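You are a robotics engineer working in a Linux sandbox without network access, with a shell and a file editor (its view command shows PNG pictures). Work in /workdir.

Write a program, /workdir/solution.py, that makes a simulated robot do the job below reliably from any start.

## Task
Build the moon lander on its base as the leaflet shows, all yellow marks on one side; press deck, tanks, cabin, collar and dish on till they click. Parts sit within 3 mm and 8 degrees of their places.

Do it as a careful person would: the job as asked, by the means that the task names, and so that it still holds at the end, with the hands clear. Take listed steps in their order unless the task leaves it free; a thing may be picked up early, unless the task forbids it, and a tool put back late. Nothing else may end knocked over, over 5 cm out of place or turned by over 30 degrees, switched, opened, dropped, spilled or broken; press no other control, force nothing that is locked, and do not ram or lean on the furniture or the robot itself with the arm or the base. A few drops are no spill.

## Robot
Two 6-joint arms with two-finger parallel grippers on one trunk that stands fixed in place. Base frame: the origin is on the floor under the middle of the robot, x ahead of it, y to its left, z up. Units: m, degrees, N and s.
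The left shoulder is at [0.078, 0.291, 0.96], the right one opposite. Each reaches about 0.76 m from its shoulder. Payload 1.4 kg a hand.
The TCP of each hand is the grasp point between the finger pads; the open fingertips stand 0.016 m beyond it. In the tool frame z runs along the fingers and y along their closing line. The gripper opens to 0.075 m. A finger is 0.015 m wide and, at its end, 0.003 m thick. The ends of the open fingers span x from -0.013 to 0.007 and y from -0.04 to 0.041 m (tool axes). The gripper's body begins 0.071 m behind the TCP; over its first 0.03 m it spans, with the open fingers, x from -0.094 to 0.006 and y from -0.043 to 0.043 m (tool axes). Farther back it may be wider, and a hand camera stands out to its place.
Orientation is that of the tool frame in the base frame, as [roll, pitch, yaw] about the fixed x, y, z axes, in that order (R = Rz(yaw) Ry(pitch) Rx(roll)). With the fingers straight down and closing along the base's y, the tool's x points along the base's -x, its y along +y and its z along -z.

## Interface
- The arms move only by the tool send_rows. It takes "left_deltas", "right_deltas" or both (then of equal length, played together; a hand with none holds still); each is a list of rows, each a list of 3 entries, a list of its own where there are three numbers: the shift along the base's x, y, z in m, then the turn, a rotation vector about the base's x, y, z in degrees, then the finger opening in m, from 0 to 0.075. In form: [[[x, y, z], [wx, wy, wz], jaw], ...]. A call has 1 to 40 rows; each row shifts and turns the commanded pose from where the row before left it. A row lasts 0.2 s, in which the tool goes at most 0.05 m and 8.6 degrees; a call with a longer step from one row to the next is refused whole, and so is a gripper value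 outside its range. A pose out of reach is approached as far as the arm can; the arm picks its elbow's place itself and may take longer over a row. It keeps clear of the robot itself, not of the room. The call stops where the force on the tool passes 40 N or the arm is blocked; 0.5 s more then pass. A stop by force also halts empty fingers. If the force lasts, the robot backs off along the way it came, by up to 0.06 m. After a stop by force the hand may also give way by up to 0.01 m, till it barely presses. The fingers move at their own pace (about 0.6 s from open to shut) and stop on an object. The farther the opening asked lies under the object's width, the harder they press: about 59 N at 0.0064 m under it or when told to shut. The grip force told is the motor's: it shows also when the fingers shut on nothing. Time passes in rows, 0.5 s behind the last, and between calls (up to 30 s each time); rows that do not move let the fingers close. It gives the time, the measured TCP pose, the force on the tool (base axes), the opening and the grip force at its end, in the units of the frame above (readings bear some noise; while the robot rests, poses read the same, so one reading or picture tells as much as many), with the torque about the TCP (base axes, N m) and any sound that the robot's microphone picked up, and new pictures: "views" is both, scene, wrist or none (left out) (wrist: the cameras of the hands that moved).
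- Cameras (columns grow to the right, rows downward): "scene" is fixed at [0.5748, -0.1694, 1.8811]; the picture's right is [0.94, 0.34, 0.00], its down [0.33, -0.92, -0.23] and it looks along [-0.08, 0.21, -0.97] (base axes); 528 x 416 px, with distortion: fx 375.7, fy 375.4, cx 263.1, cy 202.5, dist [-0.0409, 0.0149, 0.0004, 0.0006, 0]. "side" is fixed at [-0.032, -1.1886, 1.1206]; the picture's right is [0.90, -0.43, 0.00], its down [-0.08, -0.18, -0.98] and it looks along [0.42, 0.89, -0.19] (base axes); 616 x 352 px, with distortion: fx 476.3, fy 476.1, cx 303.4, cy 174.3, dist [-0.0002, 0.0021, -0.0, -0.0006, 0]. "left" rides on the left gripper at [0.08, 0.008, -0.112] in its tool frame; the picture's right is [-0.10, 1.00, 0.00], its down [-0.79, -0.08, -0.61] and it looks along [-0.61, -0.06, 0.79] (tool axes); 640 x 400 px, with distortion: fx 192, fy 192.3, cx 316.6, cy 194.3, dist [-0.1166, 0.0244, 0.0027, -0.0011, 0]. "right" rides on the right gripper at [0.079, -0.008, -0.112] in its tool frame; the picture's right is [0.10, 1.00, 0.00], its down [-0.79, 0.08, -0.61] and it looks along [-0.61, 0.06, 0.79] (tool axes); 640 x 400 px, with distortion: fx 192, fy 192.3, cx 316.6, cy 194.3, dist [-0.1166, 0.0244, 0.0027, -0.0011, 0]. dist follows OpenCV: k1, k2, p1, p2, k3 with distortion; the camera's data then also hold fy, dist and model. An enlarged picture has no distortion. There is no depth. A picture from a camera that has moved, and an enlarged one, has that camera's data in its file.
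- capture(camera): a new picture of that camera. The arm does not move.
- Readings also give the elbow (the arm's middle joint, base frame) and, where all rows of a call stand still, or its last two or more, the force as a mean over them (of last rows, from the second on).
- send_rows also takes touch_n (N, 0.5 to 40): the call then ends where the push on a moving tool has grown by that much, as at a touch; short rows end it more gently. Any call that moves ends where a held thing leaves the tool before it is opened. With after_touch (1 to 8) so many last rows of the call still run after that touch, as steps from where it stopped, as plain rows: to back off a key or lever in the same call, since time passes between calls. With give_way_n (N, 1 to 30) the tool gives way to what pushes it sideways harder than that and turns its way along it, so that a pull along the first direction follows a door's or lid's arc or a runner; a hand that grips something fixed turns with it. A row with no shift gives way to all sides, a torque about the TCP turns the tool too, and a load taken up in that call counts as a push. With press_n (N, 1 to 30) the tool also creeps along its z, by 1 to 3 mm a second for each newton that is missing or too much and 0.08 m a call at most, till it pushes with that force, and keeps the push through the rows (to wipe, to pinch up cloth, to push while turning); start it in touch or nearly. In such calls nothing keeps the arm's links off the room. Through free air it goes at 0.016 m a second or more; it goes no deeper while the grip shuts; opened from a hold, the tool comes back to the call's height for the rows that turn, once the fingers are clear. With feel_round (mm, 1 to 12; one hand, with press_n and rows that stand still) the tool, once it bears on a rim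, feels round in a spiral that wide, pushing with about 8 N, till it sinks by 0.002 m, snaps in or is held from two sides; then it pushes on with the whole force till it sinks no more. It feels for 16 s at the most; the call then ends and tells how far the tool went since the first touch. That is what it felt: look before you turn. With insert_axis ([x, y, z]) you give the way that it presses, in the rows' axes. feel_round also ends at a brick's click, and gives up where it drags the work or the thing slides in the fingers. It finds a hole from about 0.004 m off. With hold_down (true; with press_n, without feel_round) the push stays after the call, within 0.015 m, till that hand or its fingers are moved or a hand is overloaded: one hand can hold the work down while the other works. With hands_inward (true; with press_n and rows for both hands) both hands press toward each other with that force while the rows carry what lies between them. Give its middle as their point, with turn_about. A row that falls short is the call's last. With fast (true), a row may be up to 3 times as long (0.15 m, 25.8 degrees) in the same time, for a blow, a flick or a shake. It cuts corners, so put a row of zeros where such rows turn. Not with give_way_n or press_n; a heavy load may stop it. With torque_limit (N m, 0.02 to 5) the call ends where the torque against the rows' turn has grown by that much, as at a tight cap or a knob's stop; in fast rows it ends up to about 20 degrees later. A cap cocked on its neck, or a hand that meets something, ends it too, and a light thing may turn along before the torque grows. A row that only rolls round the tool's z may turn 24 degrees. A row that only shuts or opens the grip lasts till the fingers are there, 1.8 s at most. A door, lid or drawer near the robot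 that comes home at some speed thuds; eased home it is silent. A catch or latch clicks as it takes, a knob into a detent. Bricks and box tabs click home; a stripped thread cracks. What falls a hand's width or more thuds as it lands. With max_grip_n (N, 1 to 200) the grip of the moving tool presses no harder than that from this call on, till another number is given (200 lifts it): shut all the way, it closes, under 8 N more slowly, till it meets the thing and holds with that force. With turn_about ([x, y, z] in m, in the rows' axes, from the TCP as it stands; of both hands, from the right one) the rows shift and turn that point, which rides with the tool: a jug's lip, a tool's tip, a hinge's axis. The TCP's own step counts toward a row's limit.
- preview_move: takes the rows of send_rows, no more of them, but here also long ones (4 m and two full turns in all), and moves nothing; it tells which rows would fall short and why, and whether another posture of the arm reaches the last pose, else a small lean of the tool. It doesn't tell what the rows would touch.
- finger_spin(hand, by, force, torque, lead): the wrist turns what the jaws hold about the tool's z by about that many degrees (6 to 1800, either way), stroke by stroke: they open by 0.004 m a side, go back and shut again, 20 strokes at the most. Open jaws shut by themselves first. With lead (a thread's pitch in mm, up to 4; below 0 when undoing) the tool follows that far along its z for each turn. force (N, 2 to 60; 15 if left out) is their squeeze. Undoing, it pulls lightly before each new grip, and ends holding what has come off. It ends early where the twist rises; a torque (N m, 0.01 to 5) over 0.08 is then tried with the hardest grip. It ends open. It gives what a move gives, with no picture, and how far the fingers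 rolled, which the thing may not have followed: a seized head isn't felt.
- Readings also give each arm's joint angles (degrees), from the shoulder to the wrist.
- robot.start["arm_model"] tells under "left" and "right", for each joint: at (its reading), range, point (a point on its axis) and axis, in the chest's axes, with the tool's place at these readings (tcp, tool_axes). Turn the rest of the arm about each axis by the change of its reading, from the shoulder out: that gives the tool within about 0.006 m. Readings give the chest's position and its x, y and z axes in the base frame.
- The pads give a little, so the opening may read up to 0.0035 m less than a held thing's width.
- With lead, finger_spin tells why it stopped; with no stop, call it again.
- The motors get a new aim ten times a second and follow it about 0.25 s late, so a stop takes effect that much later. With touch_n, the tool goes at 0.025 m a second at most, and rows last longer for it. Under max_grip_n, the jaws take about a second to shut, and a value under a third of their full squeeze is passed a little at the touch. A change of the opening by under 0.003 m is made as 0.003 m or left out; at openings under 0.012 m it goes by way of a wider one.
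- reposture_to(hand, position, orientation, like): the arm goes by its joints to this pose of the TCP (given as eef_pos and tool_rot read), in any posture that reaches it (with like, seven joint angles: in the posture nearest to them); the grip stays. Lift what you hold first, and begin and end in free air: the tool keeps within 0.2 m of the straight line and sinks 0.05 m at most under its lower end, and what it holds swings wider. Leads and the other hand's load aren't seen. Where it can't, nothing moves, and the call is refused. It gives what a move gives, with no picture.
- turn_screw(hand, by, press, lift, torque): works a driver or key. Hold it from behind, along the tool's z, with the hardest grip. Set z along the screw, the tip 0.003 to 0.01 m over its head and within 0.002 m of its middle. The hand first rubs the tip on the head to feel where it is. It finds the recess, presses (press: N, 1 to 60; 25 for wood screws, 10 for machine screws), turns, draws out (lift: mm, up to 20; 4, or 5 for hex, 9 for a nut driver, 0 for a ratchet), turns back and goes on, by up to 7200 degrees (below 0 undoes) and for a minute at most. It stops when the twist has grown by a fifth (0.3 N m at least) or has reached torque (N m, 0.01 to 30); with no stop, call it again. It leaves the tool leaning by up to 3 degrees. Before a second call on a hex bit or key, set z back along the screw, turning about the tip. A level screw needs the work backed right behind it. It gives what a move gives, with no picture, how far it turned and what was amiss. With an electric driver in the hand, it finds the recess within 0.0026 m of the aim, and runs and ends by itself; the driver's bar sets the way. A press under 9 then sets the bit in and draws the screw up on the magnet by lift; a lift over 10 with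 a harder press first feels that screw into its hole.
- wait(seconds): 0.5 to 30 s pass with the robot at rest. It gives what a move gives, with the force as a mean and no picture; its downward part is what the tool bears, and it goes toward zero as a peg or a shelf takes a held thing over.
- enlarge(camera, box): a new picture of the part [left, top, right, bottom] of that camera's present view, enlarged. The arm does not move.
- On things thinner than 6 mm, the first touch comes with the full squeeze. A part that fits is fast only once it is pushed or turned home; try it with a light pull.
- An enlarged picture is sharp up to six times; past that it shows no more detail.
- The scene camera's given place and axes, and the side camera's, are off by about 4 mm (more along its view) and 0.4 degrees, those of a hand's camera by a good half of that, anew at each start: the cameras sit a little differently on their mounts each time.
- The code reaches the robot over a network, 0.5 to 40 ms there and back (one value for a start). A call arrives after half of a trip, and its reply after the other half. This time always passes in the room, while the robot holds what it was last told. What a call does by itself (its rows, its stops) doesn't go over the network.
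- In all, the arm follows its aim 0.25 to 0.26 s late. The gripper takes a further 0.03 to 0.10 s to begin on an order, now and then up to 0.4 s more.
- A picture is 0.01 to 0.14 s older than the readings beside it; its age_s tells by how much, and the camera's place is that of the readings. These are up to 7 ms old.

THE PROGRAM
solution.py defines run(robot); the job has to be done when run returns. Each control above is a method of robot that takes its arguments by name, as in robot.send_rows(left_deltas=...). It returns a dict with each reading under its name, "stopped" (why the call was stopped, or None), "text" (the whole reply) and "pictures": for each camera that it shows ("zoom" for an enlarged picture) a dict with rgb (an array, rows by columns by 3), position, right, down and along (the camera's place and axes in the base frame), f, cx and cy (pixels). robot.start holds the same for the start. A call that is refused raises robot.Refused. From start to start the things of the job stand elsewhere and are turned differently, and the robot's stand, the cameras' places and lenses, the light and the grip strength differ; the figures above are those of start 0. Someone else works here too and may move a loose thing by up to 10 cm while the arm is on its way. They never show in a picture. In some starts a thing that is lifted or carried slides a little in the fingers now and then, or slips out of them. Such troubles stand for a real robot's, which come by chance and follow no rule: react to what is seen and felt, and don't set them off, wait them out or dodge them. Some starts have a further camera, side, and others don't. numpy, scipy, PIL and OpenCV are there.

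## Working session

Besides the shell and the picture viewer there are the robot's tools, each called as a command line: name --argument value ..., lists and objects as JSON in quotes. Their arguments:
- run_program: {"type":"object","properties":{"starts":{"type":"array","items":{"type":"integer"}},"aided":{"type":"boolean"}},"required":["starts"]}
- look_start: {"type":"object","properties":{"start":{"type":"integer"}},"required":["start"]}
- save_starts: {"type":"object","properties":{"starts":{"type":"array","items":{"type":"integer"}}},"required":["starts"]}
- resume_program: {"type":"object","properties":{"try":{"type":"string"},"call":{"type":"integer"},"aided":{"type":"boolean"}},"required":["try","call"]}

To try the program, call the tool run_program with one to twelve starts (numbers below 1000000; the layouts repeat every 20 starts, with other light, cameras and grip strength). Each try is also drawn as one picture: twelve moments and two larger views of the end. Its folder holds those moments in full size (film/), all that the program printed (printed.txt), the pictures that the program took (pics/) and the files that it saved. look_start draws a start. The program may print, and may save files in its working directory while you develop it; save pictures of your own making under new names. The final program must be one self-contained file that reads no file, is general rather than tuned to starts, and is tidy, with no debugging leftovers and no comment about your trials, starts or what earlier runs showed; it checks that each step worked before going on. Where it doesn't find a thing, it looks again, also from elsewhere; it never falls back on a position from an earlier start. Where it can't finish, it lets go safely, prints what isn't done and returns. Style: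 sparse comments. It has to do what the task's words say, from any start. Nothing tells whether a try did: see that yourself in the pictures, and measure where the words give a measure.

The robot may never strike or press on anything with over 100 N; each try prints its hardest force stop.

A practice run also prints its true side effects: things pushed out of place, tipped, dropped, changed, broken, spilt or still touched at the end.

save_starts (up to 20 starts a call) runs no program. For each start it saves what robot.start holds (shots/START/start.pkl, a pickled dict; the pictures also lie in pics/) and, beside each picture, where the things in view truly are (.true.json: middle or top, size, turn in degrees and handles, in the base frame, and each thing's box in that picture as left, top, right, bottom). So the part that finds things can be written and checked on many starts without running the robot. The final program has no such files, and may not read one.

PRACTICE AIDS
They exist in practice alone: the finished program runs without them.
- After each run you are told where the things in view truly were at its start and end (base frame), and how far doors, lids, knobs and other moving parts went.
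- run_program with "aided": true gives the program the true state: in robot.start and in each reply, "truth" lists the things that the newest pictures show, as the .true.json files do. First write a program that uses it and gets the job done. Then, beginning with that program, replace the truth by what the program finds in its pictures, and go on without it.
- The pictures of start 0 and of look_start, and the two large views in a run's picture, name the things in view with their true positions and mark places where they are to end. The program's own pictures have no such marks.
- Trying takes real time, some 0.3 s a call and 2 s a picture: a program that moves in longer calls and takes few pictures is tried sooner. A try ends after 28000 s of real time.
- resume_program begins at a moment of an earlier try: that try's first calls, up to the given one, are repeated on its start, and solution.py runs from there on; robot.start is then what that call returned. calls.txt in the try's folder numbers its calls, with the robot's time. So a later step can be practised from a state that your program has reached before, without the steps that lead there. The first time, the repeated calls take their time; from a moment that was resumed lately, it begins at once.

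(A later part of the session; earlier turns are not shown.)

```bash
cd /workdir; cat src/a_math.py src/b_shape.py src/c_models.py
```

```text
"""Builds the moon lander: finds every part by its shape, plans a grip, and fits it under visual control."""
import itertools
from dataclasses import dataclass, field

import cv2
import numpy as np
from scipy.spatial.transform import Rotation

MM = 0.001
EX, EY, EZ = np.eye(3)
HANDS = ("left", "right")


# ---------------------------------------------------------------- frames

def unit(v):
    v = np.asarray(v, float)
    return v / np.maximum(np.linalg.norm(v, axis=-1, keepdims=True), 1e-12)


def norm(v):
    return np.linalg.norm(v, axis=-1)


def rot(vector):
    """Rotation matrices of rotation vectors in radians."""
    v = np.asarray(vector, float)
    return Rotation.from_rotvec(v.reshape(-1, 3)).as_matrix().reshape(v.shape + (3,))


def turn(axis, degrees):
    return rot(np.radians(np.asarray(degrees, float))[..., None] * axis)


def rotvec(R):
    return Rotation.from_matrix(R.reshape(-1, 3, 3)).as_rotvec().reshape(R.shape[:-1])


def frame(R=np.eye(3), p=(0, 0, 0)):
    R, p = np.asarray(R, float), np.asarray(p, float)
    T = np.zeros(np.broadcast_shapes(R.shape[:-2], p.shape[:-1]) + (4, 4))
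    T[..., :3, :3], T[..., :3, 3], T[..., 3, 3] = R, p, 1
    return T


def inv(T):
    R = np.swapaxes(T[..., :3, :3], -1, -2)
    return frame(R, -(R @ T[..., :3, 3:])[..., 0])


def apply(T, points):
    return points @ np.swapaxes(T[..., :3, :3], -1, -2) + (T[..., None, :3, 3] if T.ndim > 2 else T[:3, 3])


def shifted(T, by):
    return frame(T[..., :3, :3], T[..., :3, 3] + by)


def nudged(T, twist):
    """T shifted by twist[:3] and turned about its own origin by twist[3:], both in the outer axes."""
    return frame(rot(twist[..., 3:]) @ T[..., :3, :3], T[..., :3, 3] + twist[..., :3])


def between(A, B):
    """The twist for which nudged(A, twist) is B."""
    return np.concatenate([B[..., :3, 3] - A[..., :3, 3],
                           rotvec(B[..., :3, :3] @ np.swapaxes(A[..., :3, :3], -1, -2))], -1)


def angle(a, b):
    return np.degrees(np.arccos(np.clip(np.sum(unit(a) * unit(b), -1), -1, 1)))


def swing(a, b):
    """The smallest rotation that takes direction a to direction b."""
    axis = np.cross(a, b)
    if norm(axis) < 1e-9:
        axis = np.cross(a, EX if abs(a[0]) < 0.9 else EY)
    return turn(unit(axis), angle(a, b))


def heading(T):
    return np.degrees(np.arctan2(T[1, 0] - T[0, 1], T[0, 0] + T[1, 1]))


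# ---------------------------------------------------------------- shapes

def ring(r, z, n=24, x=0, y=0, phase=0.0):
    a = (np.arange(n) + phase) * 2 * np.pi / n
    return np.stack([x + r * np.cos(a), y + r * np.sin(a), np.full(n, float(z))], 1)


def rect(a, b, z, x=0, y=0, cut=0):
    """Outline with half sides a and b, and corners cut off by cut."""
    quarter = [(a, b - cut), (a - cut, b)] if cut else [(a, b)]
    half = quarter + [(-u, v) for u, v in quarter[::-1]]
    return np.array([(x + u, y + v, z) for u, v in half + [(-u, -v) for u, v in half]], float)


def spun(outline, degrees):
    return outline @ turn(EZ, degrees).T


class Solid:
    """A convex body through a stack of outlines."""

    def __init__(self, rings):
        self.rings = rings
        after = np.roll(rings, -1, 1)
        self.sides = unit(np.cross(after[1:] - rings[:-1], rings[1:] - after[:-1]))
        self.caps = unit(np.cross(rings, after).sum(1)[[0, -1]]) * [[-1], [1]]
        self.normals = np.vstack([self.sides.reshape(-1, 3), self.caps])
        self.corners = rings.reshape(-1, 3)
        self.offsets = (self.corners @ self.normals.T).max(0)
        self.centre = (self.corners.min(0) + self.corners.max(0)) / 2
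        self.radius = norm(self.corners - self.centre).max()

    def distance(self, points):
        return (points @ self.normals.T - self.offsets).max(-1)

    def hides(self, eye, points, grow=0.0):
        """Which points lie behind or inside the body, as seen from the eye."""
        rays, to = points - eye, self.centre - eye
        length = norm(rays)
        along = np.clip(rays @ to / length, 0, length)
        hidden = np.zeros(len(points), bool)
        near = np.flatnonzero(to @ to - 2 * along * (rays @ to) / length + along ** 2 < (self.radius + abs(grow)) ** 2)
        if len(near):
            slope = rays[near] @ self.normals.T
            t = (self.offsets + grow - self.normals @ eye) / np.where(abs(slope) < 1e-12, 1e-12, slope)
            enter = np.where(slope <= -1e-12, t, 0).max(1)
            leave = np.where(slope > -1e-12, t, 1).min(1)
            hidden[near] = np.maximum(enter, 0) < np.minimum(leave, 1)
        return hidden


class Shape:
    """Convex bodies and painted lines, given in mm, with points along every edge that a camera may see."""
    OUTLINE, CREASE, RIDGE = range(3)

    def __init__(self, step=1.0):
        self.step, self.solids, self.colours, self.lines, self.patches = step, [], [], [], []

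    def loft(self, colour, *rings, creases=True):
        solid = Solid(np.array(rings) * MM)
        R, S = solid.rings, solid.sides
        faces = np.concatenate([np.broadcast_to(solid.caps[0], S[:1].shape), S,
                                np.broadcast_to(solid.caps[1], S[:1].shape)])
        for a, b, m, n in ((R, np.roll(R, -1, 1), faces[:-1], faces[1:]), (R[:-1], R[1:], np.roll(S, 1, 1), S)):
            a, b, m, n = (v.reshape(-1, 3) for v in (a, b, m, n))
            self.lines.append((a, b, m, n, (np.sum(m * n, 1) < 0.84) * creases))
        self.solids.append(solid)
        self.colours.append(colour)

    def lathe(self, colour, *profile, n=24, **where):
        self.loft(colour, *(ring(r, z, n, **where) for r, z in profile))

    def block(self, colour, a, b, z0, z1, x=0, y=0, cut=0, chamfer=0, spin=0):
        rings = [rect(a, b, z0, x, y, cut), rect(a, b, z1 - chamfer * 1.5, x, y, cut)]
        rings += [rect(a - chamfer, b - chamfer, z1, x, y, cut)] if chamfer else []
        self.loft(colour, *(spun(r, spin) for r in rings))

    def rod(self, colour, r, a, b, n=12):
        R = swing(EZ, unit(np.subtract(b, a)))
        self.loft(colour, ring(r, 0, n) @ R.T + a, ring(r, 0, n) @ R.T + b)

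    def mark(self, outline, facing=None, colour=None, kind=CREASE, closed=True):
        """A line on a surface; with a colour, the outline of a patch."""
        a, b = outline * MM, np.roll(outline, -1, 0) * MM
        if not closed:
            a, b = a[:-1], b[:-1]
        n = unit((a + b) * [1, 1, 0]) if facing is None else np.tile(unit(facing), (len(a), 1))
        self.lines.append((a, b, n, n, np.full(len(a), kind)))
        if colour:
            self.patches.append((colour, a, n[0]))

    def finish(self):
        a, b, m, n, kind = (np.concatenate(v) for v in zip(*self.lines))
        count = np.ceil(norm(b - a) / (self.step * MM)).astype(int).clip(1)
        k = np.repeat(np.arange(len(a)), count)
        part = (np.arange(len(k)) - (np.cumsum(count) - count)[k] + 0.5) / count[k]
        self.points = a[k] + (b - a)[k] * part[:, None]
        self.spans = (b - a)[k] / count[k, None]
        self.face_a, self.face_b, self.kind = m[k], n[k], kind[k]
        self.lot = (np.arange(len(k)) * 0.6180339887) % 1
        self.corners = np.vstack([s.corners for s in self.solids])
        self.low, self.high = self.corners.min(0), self.corners.max(0)
        self.centre = (self.low + self.high) / 2
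        self.radius = norm(self.corners - self.centre).max()
        self.dev = (a, b, k, part)  #DEV
        return self

    def hides(self, eye, points, grow):
        hidden = np.zeros(len(points), bool)
        rays, to = unit(points - eye), self.centre - eye
        near = np.flatnonzero(norm(to - np.maximum(rays @ to, 0)[:, None] * rays) < self.radius + abs(grow))
        if len(near):
            hidden[near] = np.any([s.hides(eye, points[near], grow) for s in self.solids], 0)
        return hidden

    def distance(self, points):
        return np.min([s.distance(points) for s in self.solids], 0)


# ---------------------------------------------------------------- the kit, in mm
# A part's origin is the mouth of its socket, z points up and its yellow mark faces -x.

def line(*points):
    return np.array(points, float)


def mat_shape():
    s = Shape(3.0)
    s.block("mat", 160, 400, -2, 0)
    s.block("wood", 160, 400, -9, -2)
    for y in range(-380, 381, 20):
        y += (-0.15, 0.16, -0.31, 0, 0.31)[y // 20 % 5]
        s.mark(line((-140, y, 0), (140, y, 0)), EZ, kind=Shape.RIDGE, closed=False)
    for x in range(-140, 141, 20):
        s.mark(line((x, -380, 0), (x, 380, 0)), EZ, kind=Shape.RIDGE, closed=False)
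    return s.finish()


def base_shape():
    s = Shape(1.5)
    s.block("dark", 97.4, 94.8, 0, 12.5, x=-6.4)
    s.block("moon", 89.5, 91.8, 12.5, 15.3, x=-0.7)
    s.lathe("dark", (13, 15.3), (13, 23.6))
    s.lathe("dark", (8.95, 23.6), (8.95, 55.9), (8, 57.8))
    s.block("dark", 4, 6, 57.8, 73.7, chamfer=1.1)
    s.block("dark", 3, 6, 15.3, 21.4, x=-77, chamfer=0.9)
    s.mark(rect(5.1, 35.2, 12.6, -97.1), EZ, "yellow")
    return s.finish()


def rack_shape():
    s = Shape(1.5)
    s.block("wood", 9.9, 89.9, 0, 53.8)
    for y in (-72, -24, 24, 72):
        s.block("wood", 2.8, 2.8, 53.8, 60, y=y, chamfer=0.7)
    return s.finish()


def bell_shape():
    s = Shape()
    s.lathe("dark", (25.1, 0), (24.7, 5.3))
    s.lathe("dark", (23.5, 5.3), (22, 11))
    s.lathe("dark", (20.8, 11), (15.1, 24))
    s.lathe("dark", (15.1, 24), (15.1, 33.7))
    s.mark(ring(9.45, 33.7), EZ)
    return s.finish()


def tank_shape(colour):
    s = Shape()
    s.lathe(colour, (10.9, 0), (12.75, 2.5), (13.08, 3.3), (13.08, 20.5), (12.57, 22), (10.74, 25), (7.77, 27), (3, 28))
    s.mark(ring(13.08, 10.8))
    s.mark(ring(13.08, 13.9))
    s.mark(ring(4.3, 0), -EZ)
    return s.finish()


def collar_shape():
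    s = Shape()
    s.lathe("copper", (14.1, 0), (14.1, 13.15))
    s.lathe("chrome", (3, 13.15), (3, 19.9), (2.04, 21.2), n=16)
    s.mark(ring(14.1, 3.86))
    s.mark(ring(14.1, 5.82))
    return s.finish()


def dish_shape():
    s = Shape()
    s.lathe("chrome", (10, 0), (10, 12))
    s.lathe("white", (10, 12), (18.5, 15.6), (19.1, 25.1))
    s.mark(ring(17.5, 25.1), EZ)
    return s.finish()


def rover_shape():
    s = Shape()
    s.block("white", 17, 8, 0, 17.7)
    for x, side in itertools.product((-11, 0, 11), (-1, 1)):
        s.rod("dark", 4.5, (x, side * 8, 4.66), (x, side * 11.05, 4.66), 16)
    s.mark(rect(14.1, 6.6, 18.35), EZ, "red")
    return s.finish()


KNEE, ANKLE = np.array([19.15, 0, 4.75]), np.array([38.05, 0, -50])


def leg_shape():
    s = Shape()
    s.block("chrome", 7.85, 7.85, 0, 13.75, cut=1.37)
    s.mark(rect(3.5, 3.5, 13.75), EZ)
    s.mark(rect(3.5, 3.5, 0), -EZ)
    middle = KNEE + 0.52 * (ANKLE - KNEE)
    s.rod("chrome", 2.2, (7, 0, 6.5), KNEE)
    s.rod("gold", 2.96, KNEE, middle)
    s.rod("chrome", 2.03, middle, ANKLE)
    s.lathe("gold", (7.95, -54), (10, -51.1), (10, -50.3), x=ANKLE[0])
    return s.finish()


def wing_shape():
    s = Shape()
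    s.block("chrome", 7.9, 8.9, 0, 13.75, cut=1.46)
    s.mark(rect(3.4, 3.4, 13.75), EZ)
    s.block("chrome", 5.1, 2.86, 0, 2.7, x=13)
    s.block("blue", 31, 21.95, 0, 2, x=49.1)
    for x in np.linspace(18.1, 80.1, 7)[1:-1]:
        s.mark(line((x, -21.95, 2), (x, 21.95, 2)), EZ, kind=Shape.RIDGE, closed=False)
    for y in (-11, 0, 11):
        s.mark(line((18.1, y, 2), (80.1, y, 2)), EZ, kind=Shape.RIDGE, closed=False)
    return s.finish()


def deck_shape():
    s = Shape()
    corner = 1 / np.cos(np.pi / 8)
    s.lathe("gold", (61.8 * corner, 0), (61.8 * corner, 10.2), n=8, phase=0.5)
    s.lathe("grey", (61.3 * corner, 10.2), (61.3 * corner, 12.1), n=8, phase=0.5)
    s.block("dark", 16.9, 16.9, 12.1, 41.75, cut=3)
    s.block("dark", 4, 7, 41.75, 51, chamfer=1.2)
    for k, colour in enumerate(("white", "orange") * 2):
        x, y, _ = turn(EZ, 90 * k) @ [40, 0, 0]
        s.lathe(colour, (4, 12.1), (4, 18.7), (2.77, 19.9), n=16, x=x, y=y)
        s.mark(ring(8.9, 12.2, 24, x, y), EZ, colour)
        s.block("chrome", 3.03, 3.03, 12.1, 21.7, x=52, chamfer=0.9, spin=45 + 90 * k)
    s.mark(rect(2.9, 15.9, 12.2, -58), EZ, "yellow")
    return s.finish()


def cabin_shape():
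    s = Shape()
    corner = 1 / np.cos(np.pi / 12)
    s.lathe("cream", (27.1 * corner, 0), (27.1 * corner, 23.9), (17.07 * corner, 40), n=12, phase=0.5)
    s.lathe("cream", (4.1, 40), (4.1, 45.3), (2.8, 46.85), n=16)
    s.block("dark", 6.9, 56, 0, 4.76)
    for y in (-41.05, 41.05):
        s.block("dark", 3, 3, 4.76, 16, y=y, chamfer=0.9)
    window = line((-24.9, -4, 27.7), (-24.9, 4, 27.7), (-20.2, 4, 35.3), (-20.2, -4, 35.3))
    for a in (-30, 0, 30):
        s.mark(spun(window, a), spun(line(-0.85, 0, 0.53), a), "dark")
    s.mark(line((-27.3, -6, 2.2), (-27.3, 6, 2.2), (-27.3, 6, 20.3), (-27.3, -6, 20.3)), -EX, "yellow")
    return s.finish()
```

```bash
cd /workdir; cat src/c_parts.py src/d_view.py
```

```text
# ---------------------------------------------------------------- the hand and its grips, in tool axes

FINGER = line((16, -4.7, 2.9, 0), (-10.6, -29.7, 7.5, 0.8), (-36, -58, 18, 3.1), (-47, -80, 22, 4), (-59, -94, 22, 4.5))
PAD = np.array([-1, 0, 10]) * MM
WIDEST = 0.075


def finger_shape(side):
    s = Shape()
    rings = [line((6.7, 0, z), (6.7, side * thick, z), (back, side * thick, z), (back, side * recess, z))[::side]
             for z, back, thick, recess in FINGER]
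    for upper, lower in zip(rings[1:], rings):
        s.loft("dark", upper, lower, creases=False)
    return s.finish()


def palm_shape():
    s = Shape(5.0)
    s.block("dark", 52, 48, -88, -56, x=-44)
    s.lathe("dark", (36, -230), (36, -88), n=8, x=-44)
    s.block("dark", 6, 12, -131, -119, x=0)
    return s.finish()


def hand_balls():
    """Balls that fill the hand: centre, radius and the side to which each moves with the opening."""
    balls, z = [], 14.6
    while z > -52:
        back, thick = (np.interp(-z, -FINGER[:, 0], FINGER[:, k]) for k in (1, 2))
        r = thick / 2
        for x, side in itertools.product(np.linspace(back + r, 6.7 - r, int((6.7 - back) / (1.9 * r)) + 2), (-1, 1)):
            balls.append((x, side * r, z, r, side))
        z -= 1.6 * r
    balls += [(x, y, -70, 17, 0) for x in (-82, -56, -31, -6) for y in (-33, -11, 11, 33)]
    balls += [(-90, 11 * side, -54, 7, side) for side in (-1, 1)]
    balls += [(x, 0, -125, 9, 0) for x in (0, 20, 40, 60)] + [(89, y, -124, 17, 0) for y in (-8, 8)]
    balls += [(-44, 0, -110, 34, 0), (-44, 0, -170, 56, 0)]
    balls = np.array(balls)
    return balls[:, :3] * MM, balls[:, 3] * MM, balls[:, 4]


FINGERS, PALM = {side: finger_shape(side) for side in (-1, 1)}, palm_shape()
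BALLS, RADII, SIDES = hand_balls()


def hand_at(T, opening, some=slice(None)):
    """Centres of the hand's balls for tool poses T."""
    local = BALLS[some] + np.asarray(opening)[..., None, None] / 2 * SIDES[some, None] * EY
    return local @ np.swapaxes(T[..., :3, :3], -1, -2) + T[..., None, :3, 3]


@dataclass
class Grip:
    """The tool's pose in a part's axes; a firm grip is one with which the part can be fitted."""
    T: np.ndarray
    width: float
    cost: float = 0.0
    firm: bool = True


def leaning(closing, down, lean):
    return turn(closing, -lean) @ np.stack([np.cross(closing, down), closing, down], 1)


def grips_from_above(width, headings, floors, leans=range(-30, 46, 7), cost=0.0):
    """Grips across the part's axis with the fingertips down to each floor; higher floors cost more."""
    grips = []
    for spin, (k, floor), lean in itertools.product(headings, enumerate(floors), leans):
        R = leaning(turn(EZ, spin) @ EY, -EZ, lean)
        tips = (line((6.7, 0, 16), (-4.7, 0, 16)) * MM - PAD) @ R[2]
        T = frame(R, (floor * MM - tips.min()) * EZ - R @ PAD)
        grips.append(Grip(T, width * MM, cost + 0.4 * k + ((lean - 15) / 45) ** 2))
    return grips


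def grips_around(centre, closing, down, width, leans, cost=0.0, firm=False):
    """Grips at a point, with the hand either way round."""
    grips = []
    for side, lean in itertools.product((1, -1), leans):
        R = leaning(side * unit(closing), unit(down), lean)
        grips.append(Grip(frame(R, np.multiply(centre, MM) - R @ PAD), width * MM, cost + ((lean - 10) / 45) ** 2, firm))
    return grips


def leg_grips():
    strut = unit(ANKLE - KNEE)
    grips = grips_from_above(15.7, (0, 180), (3,))
    grips += grips_around((0, 1, 6.9), EZ, -EY, 13.75, (0, 15, 30, 42), 0.3)
    for (share, width), roll in itertools.product(((0.3, 5.9), (0.68, 4.1)), (0, 20, -20, 60, 120, 180, -60, -90, 90)):
        down = turn(strut, roll) @ -EY
        grips += grips_around(KNEE + share * (ANKLE - KNEE) - 1.5 * down, np.cross(down, strut), down, width,
                              (-15, 5, 25, 40) if abs(roll) <= 20 else (5, 30), 0.5 * (roll != 0))
    return grips


# ---------------------------------------------------------------- parts and their places

@dataclass(eq=False)
class Kind:
    """A sort of part: the ways round it fits, what carries it, its seats there and the height of their peg."""
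    name: str
    shape: Shape
    ways: int
    carrier: str
    seats: list
    peg: float
    clicks: bool
    grips: list
    rests: list = field(default_factory=lambda: [np.eye(3)])

    @property
    def round(self):
        return self.ways > 2

    @property
    def spins(self):
        return frame(turn(EZ, np.arange(self.ways) * 360 / self.ways))


def seat(z, out=0, spin=0):
    return frame(turn(EZ, spin)) @ frame(p=np.array([out, 0, z]) * MM)


def tank_kind(colour, spin):
    grips = grips_from_above(26.1, (0,), (4, 9)) + grips_from_above(26.1, (0,), (4,), (50, 58, 66, 78, 90), 0.5)
    grips += grips_from_above(26.1, (0,), (4,), (-37, -44, -52, -66, -90), 0.5)
    return Kind(colour + " tank", tank_shape(colour), 24, "deck", [seat(12.1, 40, spin + a) for a in (0, 180)],
                7.8 * MM, True, grips, [np.eye(3), turn(EY, 90)])


KINDS = {kind.name: kind for kind in (
    Kind("rover", rover_shape(), 2, "base", [frame(turn(EZ, 90), (-0.077, 0, 0.0153))], 6.1 * MM, False,
         grips_from_above(34, (90,), (4, 7)) + grips_from_above(16, (0,), (10.5,), cost=0.7)),
    Kind("bell", bell_shape(), 24, "base", [seat(23.6)], 50.1 * MM, False, grips_from_above(30.2, (0,), (24,))),
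    Kind("deck", deck_shape(), 1, "base", [seat(57.8)], 15.9 * MM, True,
         grips_from_above(33.8, (0, 90, 180, 270), (22,))),
    Kind("leg", leg_shape(), 1, "deck", [seat(12.1, 52, a) for a in (45, 135, 225, 315)], 9.6 * MM, False,
         leg_grips(), [turn(EX, 91.5)]),
    tank_kind("white", 0),
    tank_kind("orange", 90),
    Kind("cabin", cabin_shape(), 1, "deck", [seat(41.75)], 9.25 * MM, True,
         grips_from_above(54.2, [a for a in range(0, 360, 30) if a % 180], (8,))),
    Kind("wing", wing_shape(), 1, "cabin", [seat(4.76, 41.05, a) for a in (90, 270)], 11.2 * MM, False,
         grips_from_above(17.8, (0, 180), (3,))),
    Kind("collar", collar_shape(), 24, "cabin", [seat(40)], 6.85 * MM, True, grips_from_above(28.2, (0,), (2.5,))),
    Kind("dish", dish_shape(), 24, "collar", [seat(13.15)], 8.05 * MM, True, grips_from_above(38, (0,), (11,))))}
STEPS = (("rover", "bell"), ("deck",), ("leg",), ("white tank", "orange tank"), ("cabin",), ("wing",), ("collar",),
         ("dish",))


# ---------------------------------------------------------------- pictures and edge fitting

class View:
    """A picture with its camera; T takes camera axes (right, down, along) to the world."""

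    def __init__(self, picture, T=None):
        self.rgb = picture["rgb"]
        self.size = np.array(self.rgb.shape[1::-1])
        self.f = np.array([picture["f"], picture.get("fy", picture["f"])], float)
        self.c = np.array([picture["cx"], picture["cy"]], float) - 0.5
        self.dist = np.array(picture.get("dist", np.zeros(5)), float)
        u, _, vt = np.linalg.svd(np.array([picture["right"], picture["down"], picture["along"]]).T)
        self.given = frame(u @ vt, picture["position"])
        self.T = self.given if T is None else T
        self.tone = np.log(self.rgb.astype(np.float32) + 20)
        self.blurs = {}

    def pixels(self, points):
        local = (points - self.T[:3, 3]) @ self.T[:3, :3]
        depth = np.maximum(local[..., 2], 1e-4)
        x, y = (local[..., 0] / depth).clip(-3, 3), (local[..., 1] / depth).clip(-3, 3)
        if self.dist.any():
            k1, k2, p1, p2, k3 = self.dist
            r2 = x * x + y * y
            gain = 1 + r2 * (k1 + r2 * (k2 + r2 * k3))
            x, y = x * gain + 2 * p1 * x * y + p2 * (r2 + 2 * x * x), y * gain + p1 * (r2 + 2 * y * y) + 2 * p2 * x * y
        return np.where(local[..., 2:] > 0.005, np.stack([x, y], -1) * self.f + self.c, -1e4)

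    def rays(self, pixels):
        """Directions in the camera's own axes."""
        xy = (np.asarray(pixels, float).reshape(-1, 2) - self.c) / self.f
        if self.dist.any() and len(xy):
            xy = cv2.undistortPointsIter(xy[:, None], np.eye(3), self.dist, None, None,
                                         (cv2.TERM_CRITERIA_COUNT, 20, 0))[:, 0]
        return unit(np.c_[xy, np.ones(len(xy))])

    def on_plane(self, pixels, z):
        rays = self.rays(pixels) @ self.T[:3, :3].T
        return self.T[:3, 3] + rays * (z - self.T[2, 3]) / np.minimum(rays[:, 2:], -1e-3)

    def inside(self, pixels, border=4):
        return np.all((pixels >= border) & (pixels <= self.size - 1 - border), -1)

    def blurred(self, sigma):
        if sigma not in self.blurs:
            self.blurs[sigma] = cv2.GaussianBlur(self.tone, (0, 0), sigma)
        return self.blurs[sigma]

    def grain(self, sigma):
        """Direction of the edges at each pixel as a doubled angle, of length 1 where they are clear."""
        if ("grain", sigma) not in self.blurs:
            if sigma:
                grain = cv2.GaussianBlur(self.grain(0), (0, 0), sigma)
            else:
                gx, gy = (cv2.Sobel(self.blurred(0.8), -1, *d, scale=1 / 4) for d in ((1, 0), (0, 1)))
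                xx, xy, yy = (gx * gx).sum(2), (gx * gy).sum(2), (gy * gy).sum(2)
                grain = np.dstack([xx - yy, 2 * xy]) / (xx + yy + 0.15 ** 2)[..., None]
            self.blurs["grain", sigma] = grain
        return self.blurs["grain", sigma]


def take_picture(robot, camera, lens, points=None, margin=0.01):
    """The camera's whole view, or an enlarged one that holds the points; lens tells where they lie in it."""
    if points is None:
        return View(robot.capture(camera=camera)["pictures"][camera])
    uv = lens.pixels(points).clip(0, lens.size)
    border = margin * lens.f[0] / norm(points.mean(0) - lens.T[:3, 3])
    half = np.clip(((np.ptp(uv, axis=0) / 2 + border) / lens.size).max(), 1 / 12, 0.45) * lens.size
    middle = ((uv.min(0) + uv.max(0)) / 2).clip(half, lens.size - half)
    box = [int(round(v)) for v in np.r_[middle - half, middle + half]]
    return View(robot.enlarge(camera=camera, box=box)["pictures"]["zoom"])


def sample(image, pixels):
    flat = np.ascontiguousarray(pixels, np.float32).reshape(-1, 2)
    rows = np.pad(flat, ((0, -len(flat) % 1024 or 1024), (0, 0))).reshape(-1, 1024, 2)
    values = cv2.remap(image, rows, None, cv2.INTER_LINEAR, borderMode=cv2.BORDER_REPLICATE)
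    return values.reshape((-1,) + image.shape[2:])[:len(flat)].reshape(pixels.shape[:-1] + image.shape[2:])


def visible_edges(view, shape, T, others=(), spacing=4.0):
    """Indices, pixels and picture normals of the shape's edge points that the view should show."""
    eye = apply(inv(T), view.T[:3, 3])
    look = unit(eye - shape.points)
    a, b = np.sum(look * shape.face_a, 1), np.sum(look * shape.face_b, 1)
    k = np.flatnonzero((a * b < 0) | ((shape.kind > 0) & (np.minimum(a, b) > 0.04)))
    uv = view.pixels(apply(T, shape.points[k]))
    along = view.pixels(apply(T, shape.points[k] + 0.1 * shape.spans[k])) - uv
    keep = view.inside(uv) & (shape.lot[k] * spacing < 10 * norm(along))
    k, uv, along = k[keep], uv[keep], unit(along[keep])
    keep = ~shape.hides(eye, shape.points[k] + 0.2 * MM * look[k], -0.02 * MM)
    for other, U, grow in others:
        live = np.flatnonzero(keep)
        back = inv(U)
        keep[live] = ~other.hides(apply(back, view.T[:3, 3]), apply(back @ T, shape.points[k[live]]), grow)
    return k[keep], uv[keep], along[keep] @ [[0, 1], [-1, 0]]


def edge_profiles(view, uv, normal, ridge, reach):
    """Edge strength, from 0 to 1, at steps across each edge point."""
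    step = 1 if reach <= 12 else 2
    offsets = np.arange(-np.ceil(reach / step) - 2, np.ceil(reach / step) + 3) * step
    across = uv[:, None] + offsets[:, None] * normal[:, None]
    aside = 1.5 * step * normal[:, None] @ [[0, 1], [-1, 0]]
    image = view.blurred(0.8 * step)
    left, right = sample(image, across - aside), sample(image, across + aside)
    tone = (left + right + sample(image, across)) / 3
    slope = norm(tone[:, 3:-1] - tone[:, 1:-3])
    slope = np.maximum(slope - 0.5 * norm(left - right)[:, 2:-2], 0) / 0.12
    grey = tone.mean(2)
    crest = (grey[:, 2:-2] - np.maximum(grey[:, :-4], grey[:, 4:]) / 2 - (grey[:, :-4] + grey[:, 4:]) / 4) / 0.025
    strength = np.where(ridge[:, None], np.maximum(crest, 0), slope) * view.inside(across[:, 2:-2], 2)
    return offsets[2:-2], strength


@dataclass
class Matches:
    """Edge points of a shape, each with the plane through the camera on which the picture shows it."""
    view: View
    index: np.ndarray
    points: np.ndarray
    planes: np.ndarray
    weight: np.ndarray
    expected: int

    def residual(self, T, camera):
        """Misses in pixels, and their change with a twist of the shape and of the camera."""
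        P = apply(T, self.points)
        offset = P - camera[:3, 3]
        m = self.planes @ camera[:3, :3].T * (self.view.f[0] / norm(offset))[:, None]
        return np.sum(m * offset, 1), np.c_[m, np.cross(P - T[:3, 3], m)], -np.c_[m, np.cross(offset, m)]


def match_edges(view, shape, T, reach, others=(), spacing=4.0, seen=None):
    k, uv, normal = seen or visible_edges(view, shape, T, others, spacing)
    offsets, strength = edge_profiles(view, uv, normal, shape.kind[k] == Shape.RIDGE, reach + 1)
    mid = strength[:, 1:-1]
    peak = (mid >= strength[:, :-2]) & (mid > strength[:, 2:]) & (mid > 0.3)
    merit = peak * mid / (1 + mid) * np.exp(-(offsets[1:-1] / reach) ** 2)
    found = np.flatnonzero(merit.max(1, initial=0) > 0)
    best = merit[found].argmax(1) + 1
    a, b, c = (strength[found, best + i] for i in (-1, 0, 1))
    shift = offsets[best] + (offsets[1] - offsets[0]) * 0.5 * (a - c) / (a - 2 * b + c)
    at = uv[found] + shift[:, None] * normal[found]
    planes = unit(np.cross(view.rays(at), view.rays(at + normal[found] @ [[0, 1], [-1, 0]])))
    return Matches(view, k[found], shape.points[k[found]], planes, b * b / (1 + b * b), len(k))


def soft(residual, scale):
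    return 1 / (1 + (residual / scale) ** 2) ** 2


@dataclass
class Sight:
    """A shape in a view. With a pose of its own it stays there, and the camera is what is sought."""
    view: View
    shape: Shape
    others: list = field(default_factory=list)
    T: np.ndarray = None
    spacing: float = 4.0

    def place(self, X):
        if self.T is None:
            return X
        self.view.T = X
        return self.T

    def edges(self, X):
        return visible_edges(self.view, self.shape, self.place(X), self.others, self.spacing)

    def matches(self, X, reach, seen=None):
        return match_edges(self.view, self.shape, self.place(X), reach, seen=seen or self.edges(X))

    def residual(self, matches, X):
        r, by_shape, by_camera = matches.residual(self.place(X), self.view.T)
        return r, by_shape if self.T is None else by_camera

    def flow(self, X, count):
        """Some edge points, their directions, and how they move in the picture with a twist."""
        k, uv, normal = self.edges(X)
        keep = np.flatnonzero(self.shape.kind[k] != Shape.RIDGE)
        keep = keep[np.linspace(0, len(keep) - 1, min(count, len(keep))).astype(int)]
        P, uv, (nx, ny) = apply(self.place(X), self.shape.points[k[keep]]), uv[keep], normal[keep].T
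        moves = np.concatenate([np.broadcast_to(np.eye(3)[:, None], (3,) + P.shape),
                                np.cross(np.eye(3)[:, None], P - X[:3, 3])]) * (1e-4 if self.T is None else -1e-4)
        return uv, np.stack([nx * nx - ny * ny, 2 * nx * ny], 1), (self.view.pixels(P + moves) - uv) / 1e-4


def spread(shift, degrees):
    return np.diag(np.r_[np.broadcast_to(shift, 3) * MM, np.radians(np.broadcast_to(degrees, 3))])


def search(sights, X, root, keep=3):
    """The poses near X, within the spread root, at which the edges agree best with the pictures."""
    rng = np.random.default_rng(0)
    flows = [(s.view,) + s.flow(X, 160) for s in sights]
    flows = [(view, uv, way, np.tensordot(root.T, flow, 1)) for view, uv, way, flow in flows if len(uv) > 5]
    if not flows:
        return [X]
    gain = np.sqrt(max((flow ** 2).sum((0, 2)).mean() for *_, flow in flows))
    tries = rng.normal(size=(2000, root.shape[1])) * rng.uniform(0.3, 1.5, (2000, 1))
    for blur in [b for b in (8, 4, 2) if b < gain / 2.5] + [1]:
        for _ in range(2):
            merit = sum(np.einsum("tpc,pc->t", sample(view.grain(blur), uv + np.tensordot(tries, flow, 1)), way)
                        for view, uv, way, flow in flows)
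            merit = merit / max(merit.max(), 1e-6) - 0.008 * (tries ** 2).sum(1)
            best = tries[np.argsort(-merit)[:40]]
            step = rng.normal(size=(15,) + best.shape) * min(1.2 * blur / gain, 0.5) * rng.uniform(0.3, 2, (15, 40, 1))
            tries = np.vstack([best, (best + step).reshape(-1, best.shape[1])])
    chosen = []
    for t in best:
        if len(chosen) < keep and all(max(norm(np.tensordot(t - u, f[3], 1)).mean() for f in flows) > 3 for u in chosen):
            chosen.append(t)
    return [nudged(X, root @ t) for t in chosen]


@dataclass
class Fit:
    T: np.ndarray
    score: float
    count: int
    cov: np.ndarray
    strain: float


def refine(sights, X, prior, root, reaches=(6, 3, 2)):
    """Moves X till the edges lie on those of the pictures; root spans what may differ from the prior pose."""
    back = np.linalg.pinv(root)
    H = np.eye(root.shape[1])
    for reach in reaches:
        matches = [s.matches(X, reach) for s in sights]
        for _ in range(4):
            z = back @ between(prior, X)
            H, g = np.eye(len(z)), z.copy()
            for s, m in zip(sights, matches):
                r, J = s.residual(m, X)
                J, w = J @ root, m.weight * soft(r, 0.6 * reach) * 0.5
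                H, g = H + (J.T * w) @ J, g + (J.T * w) @ r
            X = nudged(prior, root @ (z - np.linalg.solve(H, g)))
    good = sum((m.weight * soft(s.residual(m, X)[0], 2.0)).sum() for s, m in zip(sights, matches))
    count = sum(m.expected for m in matches)
    z = back @ between(prior, X)
    return Fit(X, good / max(count, 30), count, root @ np.linalg.inv(H) @ root.T, float(z @ z))


def fit(sights, prior, root, keep=3):
    fits = [refine(sights, X, prior, root) for X in search(sights, prior, root, keep)]
    best = max(fits, key=lambda f: f.score - 0.002 * f.strain)
    for s in sights:
        s.place(best.T)
    return best
```

```bash
cd /workdir; cat src/e_arm.py dev.py tr.py c2.py m1.py
```

```text
# ---------------------------------------------------------------- arms; joint angles in degrees

LOW, HIGH = np.array([-148, -88, 20, -88, 2, -118.0]), np.array([173, 118, 175, 88, 178, 118.0])
STIFFNESS = np.radians([80, 80, 80, 10, 10, 10])
PLAY = np.array([0.185, 0, 0, 0, 0.11, 0.065])
WRIST, FLANGE = np.array([0.044, 0, 0.1662]), turn(EY, 90)
PARK = np.array([-45, 0, 90, 75, 90, 0.0])


class Hitch(Exception):
    """A step did not go as planned."""


def shoulder(side):
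    return np.array([0.06, -0.3 * side, 0.9601])


def chain(side, q):
    """The tool's pose, and each joint's axis with a point on it."""
    yaw, upper = turn(EZ, side * q[..., 0]), q[..., 1]
    fore = upper + q[..., 2] - 90
    links = [yaw] + [yaw @ turn(EY, a) for a in (upper, fore, fore + q[..., 3])]
    points = [np.broadcast_to(shoulder(side), yaw.shape[:-1])]
    for R, link in zip(links, ((0.02, 0, 0), (0, 0, 0.264), (0.245, 0, 0.06), (0.074, 0, 0))):
        points.append(points[-1] + R @ link)
    wrist = links[3] @ turn(EZ, -side * (q[..., 4] - 90))
    R = wrist @ turn(EX, side * q[..., 5]) @ FLANGE
    axes = [side * yaw @ EZ] + [yaw @ EY] * 3 + [-side * links[3] @ EZ, side * wrist @ EX]
    return frame(R, points[-1] + R @ WRIST), np.stack(axes, -2), np.stack(points + points[-1:], -2)


def posture(side, T):
    """Joint angles for tool poses; not a number where they are out of reach."""
    R = T[..., :3, :3]
    wrist = T[..., :3, 3] - R @ WRIST - shoulder(side)
    yaw = np.degrees(np.arctan2(wrist[..., 1], wrist[..., 0]))
    M = turn(EZ, -yaw) @ R @ FLANGE.T
    pitch = np.arctan2(-M[..., 2, 0], M[..., 0, 0])
    x, z = norm(wrist[..., :2]) - 0.02 - 0.074 * np.cos(pitch), wrist[..., 2] + 0.074 * np.sin(pitch)
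    cosine = (x * x + z * z + 0.264 ** 2 - 0.245 ** 2 - 0.06 ** 2) / (2 * np.hypot(x, z) * 0.264)
    upper = np.pi / 2 - np.arctan2(z, x) - np.arccos(np.where(abs(cosine) < 1, cosine, np.nan))
    fore = np.arctan2(0.06, 0.245) - np.arctan2(z - 0.264 * np.cos(upper), x - 0.264 * np.sin(upper))
    bend, roll = np.arcsin(M[..., 1, 0].clip(-1, 1)), np.arctan2(-M[..., 1, 2], M[..., 1, 1])
    q = np.degrees([upper, fore - upper + np.pi / 2, pitch - fore, np.pi / 2 - side * bend, side * roll])
    return np.moveaxis(np.concatenate([[side * yaw], q]), 0, -1)


def leverage(side, q, point):
    """How a point on the tool shifts, and how the tool turns, with one degree of each joint."""
    _, axes, points = chain(side, q)
    return np.radians(np.swapaxes(np.concatenate([np.cross(axes, point[..., None, :] - points), axes], -1), -1, -2))


def windup(side, q, point, force):
    """How far the joints must be aimed past q for the tool to push with a force at a point."""
    return force @ np.degrees(leverage(side, q, point)[..., :3, :]) / STIFFNESS


def weights(q):
    """The measure in which the arm's own weight bends each joint."""
    upper, fore, hand = np.radians([q[..., 1], q[..., 1] + q[..., 2] - 90, q[..., 1:4].sum(-1) - 90])
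    wrist = np.sin(hand) * np.cos(np.radians(q[..., 4]))
    return np.stack([0 * upper, np.sin(upper) - 0.6, np.cos(fore) - 0.9, np.cos(hand), wrist, 0 * upper], -1)


class Arm:
    """One arm with its camera. It learns from pictures how its true pose differs from its readings."""

    def __init__(self, robot, name):
        self.robot, self.name, self.side = robot, name, 1 if name == "right" else -1
        self.q, self.play = None, np.zeros(6)
        self.read(robot.start)
        self.aim, self.jaw = self.q, WIDEST
        self.lens = View(robot.start["pictures"][name])
        self.mount = self.given_mount = inv(chain(self.side, self.q)[0]) @ self.lens.given
        # Joint zeros, sag, shift of the shoulder and turn of the tool.
        self.errors = np.zeros(18)
        self.doubt = np.diag(np.r_[[1, 1.5, 1.5, 2.5, 2, 2], [0, 1, 1, 1, 0.7, 0], [0.01] * 3, [0.005] * 3] ** 2)
        self.seen_at = self.q
        self.drag = np.outer([-1, 1], [0.33, 1.5, 1.1, 1.0, 0.6, 0.5])
        self.part = self.grip = None

    def read(self, reply):
        R = Rotation.from_euler("xyz", reply[self.name + "_tool_rot"], degrees=True).as_matrix()
        self.note(posture(self.side, frame(R, reply[self.name + "_eef_pos"])))
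        self.width, self.force = reply[self.name + "_grip_width"], np.array(reply[self.name + "_contact_force"])

    def note(self, q):
        """Takes in new joint angles; a link trails its motor by the play of the gear."""
        if np.isfinite(q).all():
            if self.q is not None:
                self.play = (self.play + q - self.q).clip(-PLAY, PLAY)
            self.q = q

    def bent(self, q):
        return self.errors[:6] + self.errors[6:12] * weights(q)

    def pose_at(self, q):
        T = chain(self.side, q + self.bent(q))[0]
        return shifted(T, self.errors[12:15]) @ frame(rot(self.errors[15:]))

    def joints_for(self, T):
        q = posture(self.side, shifted(T @ frame(rot(-self.errors[15:])), -self.errors[12:15]))
        return q - self.bent(q - self.errors[:6])

    @property
    def links(self):
        return self.q - self.play

    @property
    def pose(self):
        return self.pose_at(self.links)

    def things(self):
        T, half = self.pose, self.width / 2 * EY
        return [(PALM, T)] + [(shape, T @ frame(p=side * half)) for side, shape in FINGERS.items()]

    def camera_doubt(self):
        """How the camera's pose changes with the errors; they drift as the posture changes."""
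        moved = min(abs(self.q - self.seen_at).max() / 30, 1) + 0.05
        self.seen_at = self.q
        self.doubt = self.doubt + moved * np.diag(np.r_[[0.15] * 6, [0] * 6, [0.0006] * 3, [0.001] * 3] ** 2)
        T = self.pose
        camera = apply(T, self.mount[:3, 3])
        J = leverage(self.side, self.links + self.bent(self.q), camera - self.errors[12:15])
        tool = np.c_[np.cross(T[:3, :3].T, camera - T[:3, 3]), T[:3, :3].T].T
        return np.c_[J, J * weights(self.q), np.eye(6, 3), tool]

    def learn(self, change, camera, cov):
        gain = self.doubt @ change.T @ np.linalg.inv(change @ self.doubt @ change.T + cov)
        for _ in range(2):
            step = gain @ between(self.pose @ self.mount, camera)
            self.errors = self.errors + step
            if abs(step).max() < 0.5:
                break
        self.doubt = self.doubt - gain @ change @ self.doubt

    def picture(self, points=None, margin=0.01):
        """The whole view of the hand's camera, or a close view of some points."""
        self.lens.T = self.pose @ self.mount
        view = take_picture(self.robot, self.name, self.lens, points, margin)
        self.note(posture(self.side, view.given @ inv(self.given_mount)))
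        view.T = self.pose @ self.mount
        return view

    def resume(self):
        """Aims the arm at where it stands, after its aim got lost."""
        T = chain(self.side, self.q)[0]
        angles = Rotation.from_matrix(T[:3, :3]).as_euler("xyz", degrees=True)
        self.aim = self.q
        try:
            self.read(self.robot.reposture_to(hand=self.name, position=T[:3, 3].tolist(), orientation=angles.tolist()))
        except self.robot.Refused as e:
            log("resume refused", e)  #DEV
            pass

    def send(self, aims, jaw=None):
        """Plays one row for each aim, or more where a step is too long. Tells whether something clicked."""
        self.jaw = self.jaw if jaw is None else float(np.clip(jaw, 0, WIDEST))
        path = [self.aim]
        for aim in np.clip(aims, LOW - [0, 0, 4, 0, 0, 0] + 0.5, HIGH - 0.5):
            for count in itertools.count(1):
                part = np.linspace(path[-1], aim, count + 1)
                T = chain(self.side, part)[0]
                step = between(T[:-1], T[1:])
                if norm(step[:, :3]).max() < 0.042 and np.degrees(norm(step[:, 3:]).max()) < 8.2:
                    path += list(part[1:])
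                    break
        T = chain(self.side, np.array(path))[0]
        rows = [[step[:3].tolist(), np.degrees(step[3:]).tolist(), self.jaw] for step in between(T[:-1], T[1:])]
        self.aim, clicked = path[-1], False
        for first in range(0, len(rows), 40):
            reply = self.robot.send_rows(**{self.name + "_deltas": rows[first:first + 40]})
            self.read(reply)
            log_reply(self, reply)  #DEV
            clicked |= "click" in reply["text"]
            if reply["stopped"] or "out of reach" in reply["text"]:
                self.resume()
                raise Hitch(f"the {self.name} arm was stopped")
        return clicked

    def rest(self):
        """The aim at which no joint is drawn either way."""
        return self.q + self.drag.mean(0)

    def follow(self, path, jaw=None, past=0.0, hold=3):
        """Moves the links through postures, leading each motor by its friction and play, and lets up at the end."""
        path = np.vstack([self.links, path])
        steps, way, ways = np.diff(path, axis=0), np.zeros(6), []
        for step in steps:
            way = np.where(abs(step) > 0.03, np.sign(step), way)
            ways.append(way)
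        ways = np.array(ways)
        motors = path[1:] + np.where(ways, ways * PLAY, self.play)
        aims = motors + self.drag.mean(0) + ways * np.ptp(self.drag, axis=0) / 2
        aims[-1] += past
        before = self.q
        clicked = self.send([*aims, *[aims[-1]] * hold, motors[-1] + self.drag.mean(0) + past], jaw)
        travel = np.where(abs(steps).sum(0) > 1.5, 1, (self.q - before) * way)
        self.play = np.where(travel > 2 * PLAY, way * PLAY, self.play)
        for j in np.flatnonzero(way * (not np.any(past))):
            lag, k = aims[-1, j] - self.q[j], int(way[j] > 0)
            if travel[j] < 0.08:
                self.drag[k, j] += way[j] * (0.12 if j < 3 else 0.25)
            elif abs(lag - self.drag[k, j]) < 1.5:
                self.drag[k, j] += 0.7 * (lag - self.drag[k, j])
        log("  follow", self.name, "way", way, "miss", np.round(self.links - path[-1], 2), "drag", np.round(self.drag.ravel(), 1))  #DEV
        return clicked

    def straight(self, goal, step=0.01):
        """Postures along a straight line from the tool's pose to a goal."""
        T = self.pose
        twist = between(T, goal)
        count = int(max(norm(twist[:3]) / step, np.degrees(norm(twist[3:])) / 5)) + 1
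        path = self.joints_for(nudged(T, twist * np.linspace(0, 1, count + 1)[1:, None]))
        if not np.isfinite(path).all():
            raise Hitch(f"the {self.name} arm cannot reach")
        return path

    def trimmed(self, goal, point, slack=0.9):
        """A posture that takes a point of the tool to where it lies at the goal. The wrist sticks and slips,
        so where it is nearly right it stays, and the big joints make up for it."""
        q = self.joints_for(goal)
        if not np.isfinite(q).all():
            raise Hitch(f"the {self.name} arm cannot reach")
        q[3:] = np.where(abs(q - self.links) < slack, self.links, q)[3:]
        for _ in range(2):
            at = apply(self.pose_at(q), point)
            q[:3] += np.linalg.solve(leverage(self.side, q, at)[:3, :3], apply(goal, point) - at)
        return q

    def settle(self, goal, within, point=PAD, tries=4):
        for _ in range(tries):
            miss = between(self.pose @ frame(p=point), goal @ frame(p=point))
            log("  settle", np.round(miss[:3] / MM, 1), np.round(np.degrees(miss[3:]), 1))  #DEV
            if norm(miss[:3]) < within and np.degrees(norm(miss[3:])) < 2:
                return
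            q = self.trimmed(goal, point)
            self.follow([np.where(abs(q - self.links) < 0.07, self.links, q)])

    def set_jaw(self, opening):
        self.send([self.aim] * 3, opening)
import glob,pickle,sys,time,os,json
from PIL import Image
for _f in sorted(glob.glob('/workdir/src/*.py')): exec(compile(open(_f).read(),_f,'exec'))
np.set_printoptions(precision=4,suppress=True,linewidth=200)
def load(name):
    d=pickle.load(open(name+'.pkl','rb'));d['rgb']=np.array(Image.open(name+'.png').convert('RGB'));return d
def overlay(view,items,others=(),scale=1,gain=1.4,col=(255,0,255),spacing=3):
    im=cv2.resize(np.clip(view.rgb*float(gain),0,255).astype(np.uint8),None,fx=scale,fy=scale,interpolation=cv2.INTER_CUBIC)
    for it in items:
        sh,T=it[:2]
        k,uv,n=visible_edges(view,sh,T,[o for o in others if o[1] is not T],spacing/scale)
        for u in np.round((uv+.5)*scale-.5).astype(int): im[u[1],u[0]]=it[2] if len(it)>2 else col
    return im
def montage(ims,out,cols=2):
    h=max(i.shape[0] for i in ims);w=max(i.shape[1] for i in ims);rows=-(-len(ims)//cols)
    M=np.zeros((h*rows,w*cols,3),np.uint8)
    for j,im in enumerate(ims): M[j//cols*h:j//cols*h+im.shape[0],j%cols*w:j%cols*w+im.shape[1]]=im
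    Image.fromarray(M).save(out)
import json,glob
def truth(s):
    out=[]
    for cam in ['scene','left','right','side']:
        try: t=json.load(open(f'shots/{s}/pics/000_{cam}.true.json'))['things']
        except FileNotFoundError: continue
        for x in t:
            if not any(y['name']==x['name'] and y['centre']==x['centre'] for y in out): out.append(x)
    return out
if __name__=='__main__':
  import collections
  D=collections.defaultdict(list)
  for s in range(20):
    t=truth(s)
    print(s,len(t),end='; ')
    for x in t: D[x['name']].append((s,x))
  print()
  for n,l in D.items():
    print(n,l[0][1]['size'], set(k for s,x in l for k in x))
    print('   '+'; '.join(f"{s}:{x['centre'][0]:.2f},{x['centre'][1]:.2f},{x['centre'][2]:.3f} y{x['yaw']:.0f} t{x['tilt']}" for s,x in l))
from ba import *
import ba
from tr import truth
hand=m_hand(.075)
P={k:dict(globals()['P_'+k]) for k in 'mat base rack bell tank collar dish rover leg wing deck cabin'.split()}
sh={k:getattr(ba,'m_'+k)(P[k]).finish() for k in P}
flat=spread(3,3)[:,[0,1,5]];rnd=spread(3,3)[:,[0,1]];full=spread(3,3)
objs={};cams={};views=[];croot={};meta={}
KIND={'engine bell':'bell','landing leg':'leg','solar wing':'wing','moon rover':'rover','descent deck':'deck','orange lander tank':'tank','white lander tank':'tank','crew cabin':'cabin','docking collar':'collar','dish antenna':'dish'}
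for s,c,off in ((0,(0.52,0.10),0),(19,(0.47,-0.075),10)):
    R=f'runs/006_start{s}/';off=np.array([0,off,0]);mine=[]
    def V(n):
        d=load(R+n);d['position']=d['position']+off
        for h in HANDS: d['read'][h+'_eef_pos']=d['read'][h+'_eef_pos']+off
        return d,View(d)
    Tm=frame(p=np.array([*c,.749])+off);vs=[V(f'sc{i}')[1] for i in range(10)]
    Tm=fit([Sight(v,sh['mat']) for v in vs],Tm,spread(10,.5)[:,[0,1,5]]).T;print(Tm[:3,3])
    W={f'mat{s}':('mat',Tm,np.zeros((6,0))),f'base{s}':('base',Tm@frame(p=[.03,0,0]),flat),f'rack{s}':('rack',Tm@frame(p=[.115,-.27,0]),flat)}
    objs.update(W);O=[(sh[k],T,-2e-5) for k,T,_ in W.values()]
    cams[f'sc{s}']=fit([Sight(v,sh[k],[],T) for v in vs for k,T,_ in W.values()],vs[0].given,spread(4,.4)).T;croot[f'sc{s}']=full
    mine+=[(f'sc{s}',v,list(W),lambda v:[]) for v in vs]
    if s==0:
        vs=[View(load(f'runs/004_start0/sd{i}')) for i in range(9,16)]
        cams['sd']=fit([Sight(v,sh[k],[],T) for v in vs for k,T,_ in W.values()],vs[0].given,spread(4,.4)).T;croot['sd']=full
        mine+=[('sd',v,list(W),lambda v:[]) for v in vs]
    for f in sorted(glob.glob(R+'*_w.png')):
        n=os.path.basename(f)[:-6];d,v=V(n+'_w');z=V(n)[1];h,Tt=tool(d);M=inv(v.given)@Tt
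        S=[Sight(v,sh[k],[o for o in O if o[0] is not sh[k]]+[(hand,Tt,.008)],T) for k,T,_ in W.values()]
        X=fit(S,v.given,spread(8,3)).T;n=f'{n}_{s}';cams[n]=X;croot[n]=full;meta[n]=(s,h,d['read'],v.given,off,d['cmd'][h])
        mine+=[(n,u,list(W),lambda v,M=M:[(hand,v.T@M,0.003)]) for u in (v,z)]
    for c_,v,_,_ in mine: v.T=cams[c_]
    corr=None
    for j,t in enumerate(truth(s)):
        k=KIND[t['name']]
        if t['tilt']>5 and k!='leg' and not(s==19 and k=='tank'): continue
        Rm=turn(EZ,t['yaw']+(90 if k in('deck','cabin') else 0))@turn(EX,t['tilt'])
        T=frame(Rm,np.array(t['centre'])+off-Rm@sh[k].centre)
        if t['tilt']==0: T[2,3]=.803 if k=='leg' else .749 if t['foot_top_z'][0]>.745 else .74
        if corr is not None: T=shifted(T,corr)
        vs=[v for c_,v,_,_ in mine if not v.dist.any() and v.inside(v.pixels(T[:3,3]),20)]
        if not vs: continue
        root=full if t['tilt'] or k=='leg' else rnd if k in('bell','tank','collar','dish') else flat
        f=fit([Sight(v,sh[k]) for v in vs],T,root*(2 if corr is None else 1) if not(k=='tank' and t['tilt']) else spread(3,25))
        if corr is None: corr=f.T[:3,3]-T[:3,3]
        o=f'{k}{s}_{j}';print(o,len(vs),round(f.score,2),np.round(between(T,f.T)[:3]*1e3,1),end='; ')
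        if f.score<.35: continue
        objs[o]=(k,f.T,root)
        for c_,v,names,_ in mine:
            if v in vs: names.append(o)
    views+=mine
B=BA(cams,croot,views,objs,P)
import io,contextlib
for r in (5,4,4,3,3,2.5,2,2,2):
    with contextlib.redirect_stdout(io.StringIO()) as o: B.step(r)
print(o.getvalue());B.report()
pickle.dump((B.cams,B.objs,B.P,meta),open('ba1.pkl','wb'))
B.shapes()
O=[(B.sh[k],T,-2e-5) for k,T,_ in B.objs.values()]
pick=lambda n:[v for c,v,_,_ in views if c==n][1]
for out,l in (('a',['leg1_0','rleg1_19','dish1_0','wing1_0','bell1_0','ltank1_19','cabin1_19','deck1_19','post1_19']),):
    montage([overlay(pick(n),[o[:2] for o in O if o[0] is not B.sh['mat']],O,spacing=2,gain=1.8,col=(255,255,0)) for n in l],f'v/{out}.png',3)
for s in (0,19):
  for o in ('base','rack'): print(o,(inv(B.objs[f'mat{s}'][1])@B.objs[f'{o}{s}'][1])[:2,[0,3]].ravel())
from dev import *
from tr import truth
mat,base,rack=mat_shape(),base_shape(),rack_shape()
out={};ims=[]
for s in range(20):
    d=pickle.load(open(f'shots/{s}/start.pkl','rb'));v=View(d['pictures']['scene'])
    r,g,b=v.blurred(1.0).transpose(2,0,1)
    m=((g-r>.2)&(b-r>.15)&(b-g<.22)).astype(np.uint8)
    n,lab,st,_=cv2.connectedComponentsWithStats(cv2.morphologyEx(m,cv2.MORPH_OPEN,np.ones((3,3))))
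    k=1+st[1:,4].argmax();ys,xs=np.nonzero(lab==k);P=v.on_plane(np.c_[xs,ys],.749)[:,:2]
    (cx,cy),(w,h),a=cv2.minAreaRect((P*1000).astype(np.float32));a=(a+(90 if w>h else 0)+90)%180-90
    Tm=frame(turn(EZ,a),[cx/1e3,cy/1e3,.749])
    f=fit([Sight(v,mat)],Tm,spread([8,8,5],1.5)[:,[0,1,2,5]]);Tm=f.T
    fb=fit([Sight(v,base,spacing=2)],Tm@frame(p=[.03,0,0]),spread(8,3)[:,[0,1,5]]);fr=fit([Sight(v,rack,spacing=2)],Tm@frame(p=[.115,-.27,0]),spread(8,3)[:,[0,1,5]])
    print(s,np.round([w,h,a]),Tm[:3,3],round(heading(Tm),2),round(f.score,2),[(np.round((inv(Tm)@x.T)[:2,3]*1e3,1),round(heading(inv(Tm)@x.T),1),round(x.score,2)) for x in (fb,fr)],np.round(v.T[:3,3],2),round(v.f[0]))
    out[s]=Tm
    X,Y=np.meshgrid(np.arange(-.3,.55,.003),np.arange(-.65,.65,.003));W=apply(Tm,np.stack([X,Y,0*X],-1).reshape(-1,3)).reshape(X.shape+(3,))
    ims.append(sample(v.rgb,v.pixels(W))[::-1])
pickle.dump(out,open('mats.pkl','wb'));montage(ims,'v/m.png',7)
```

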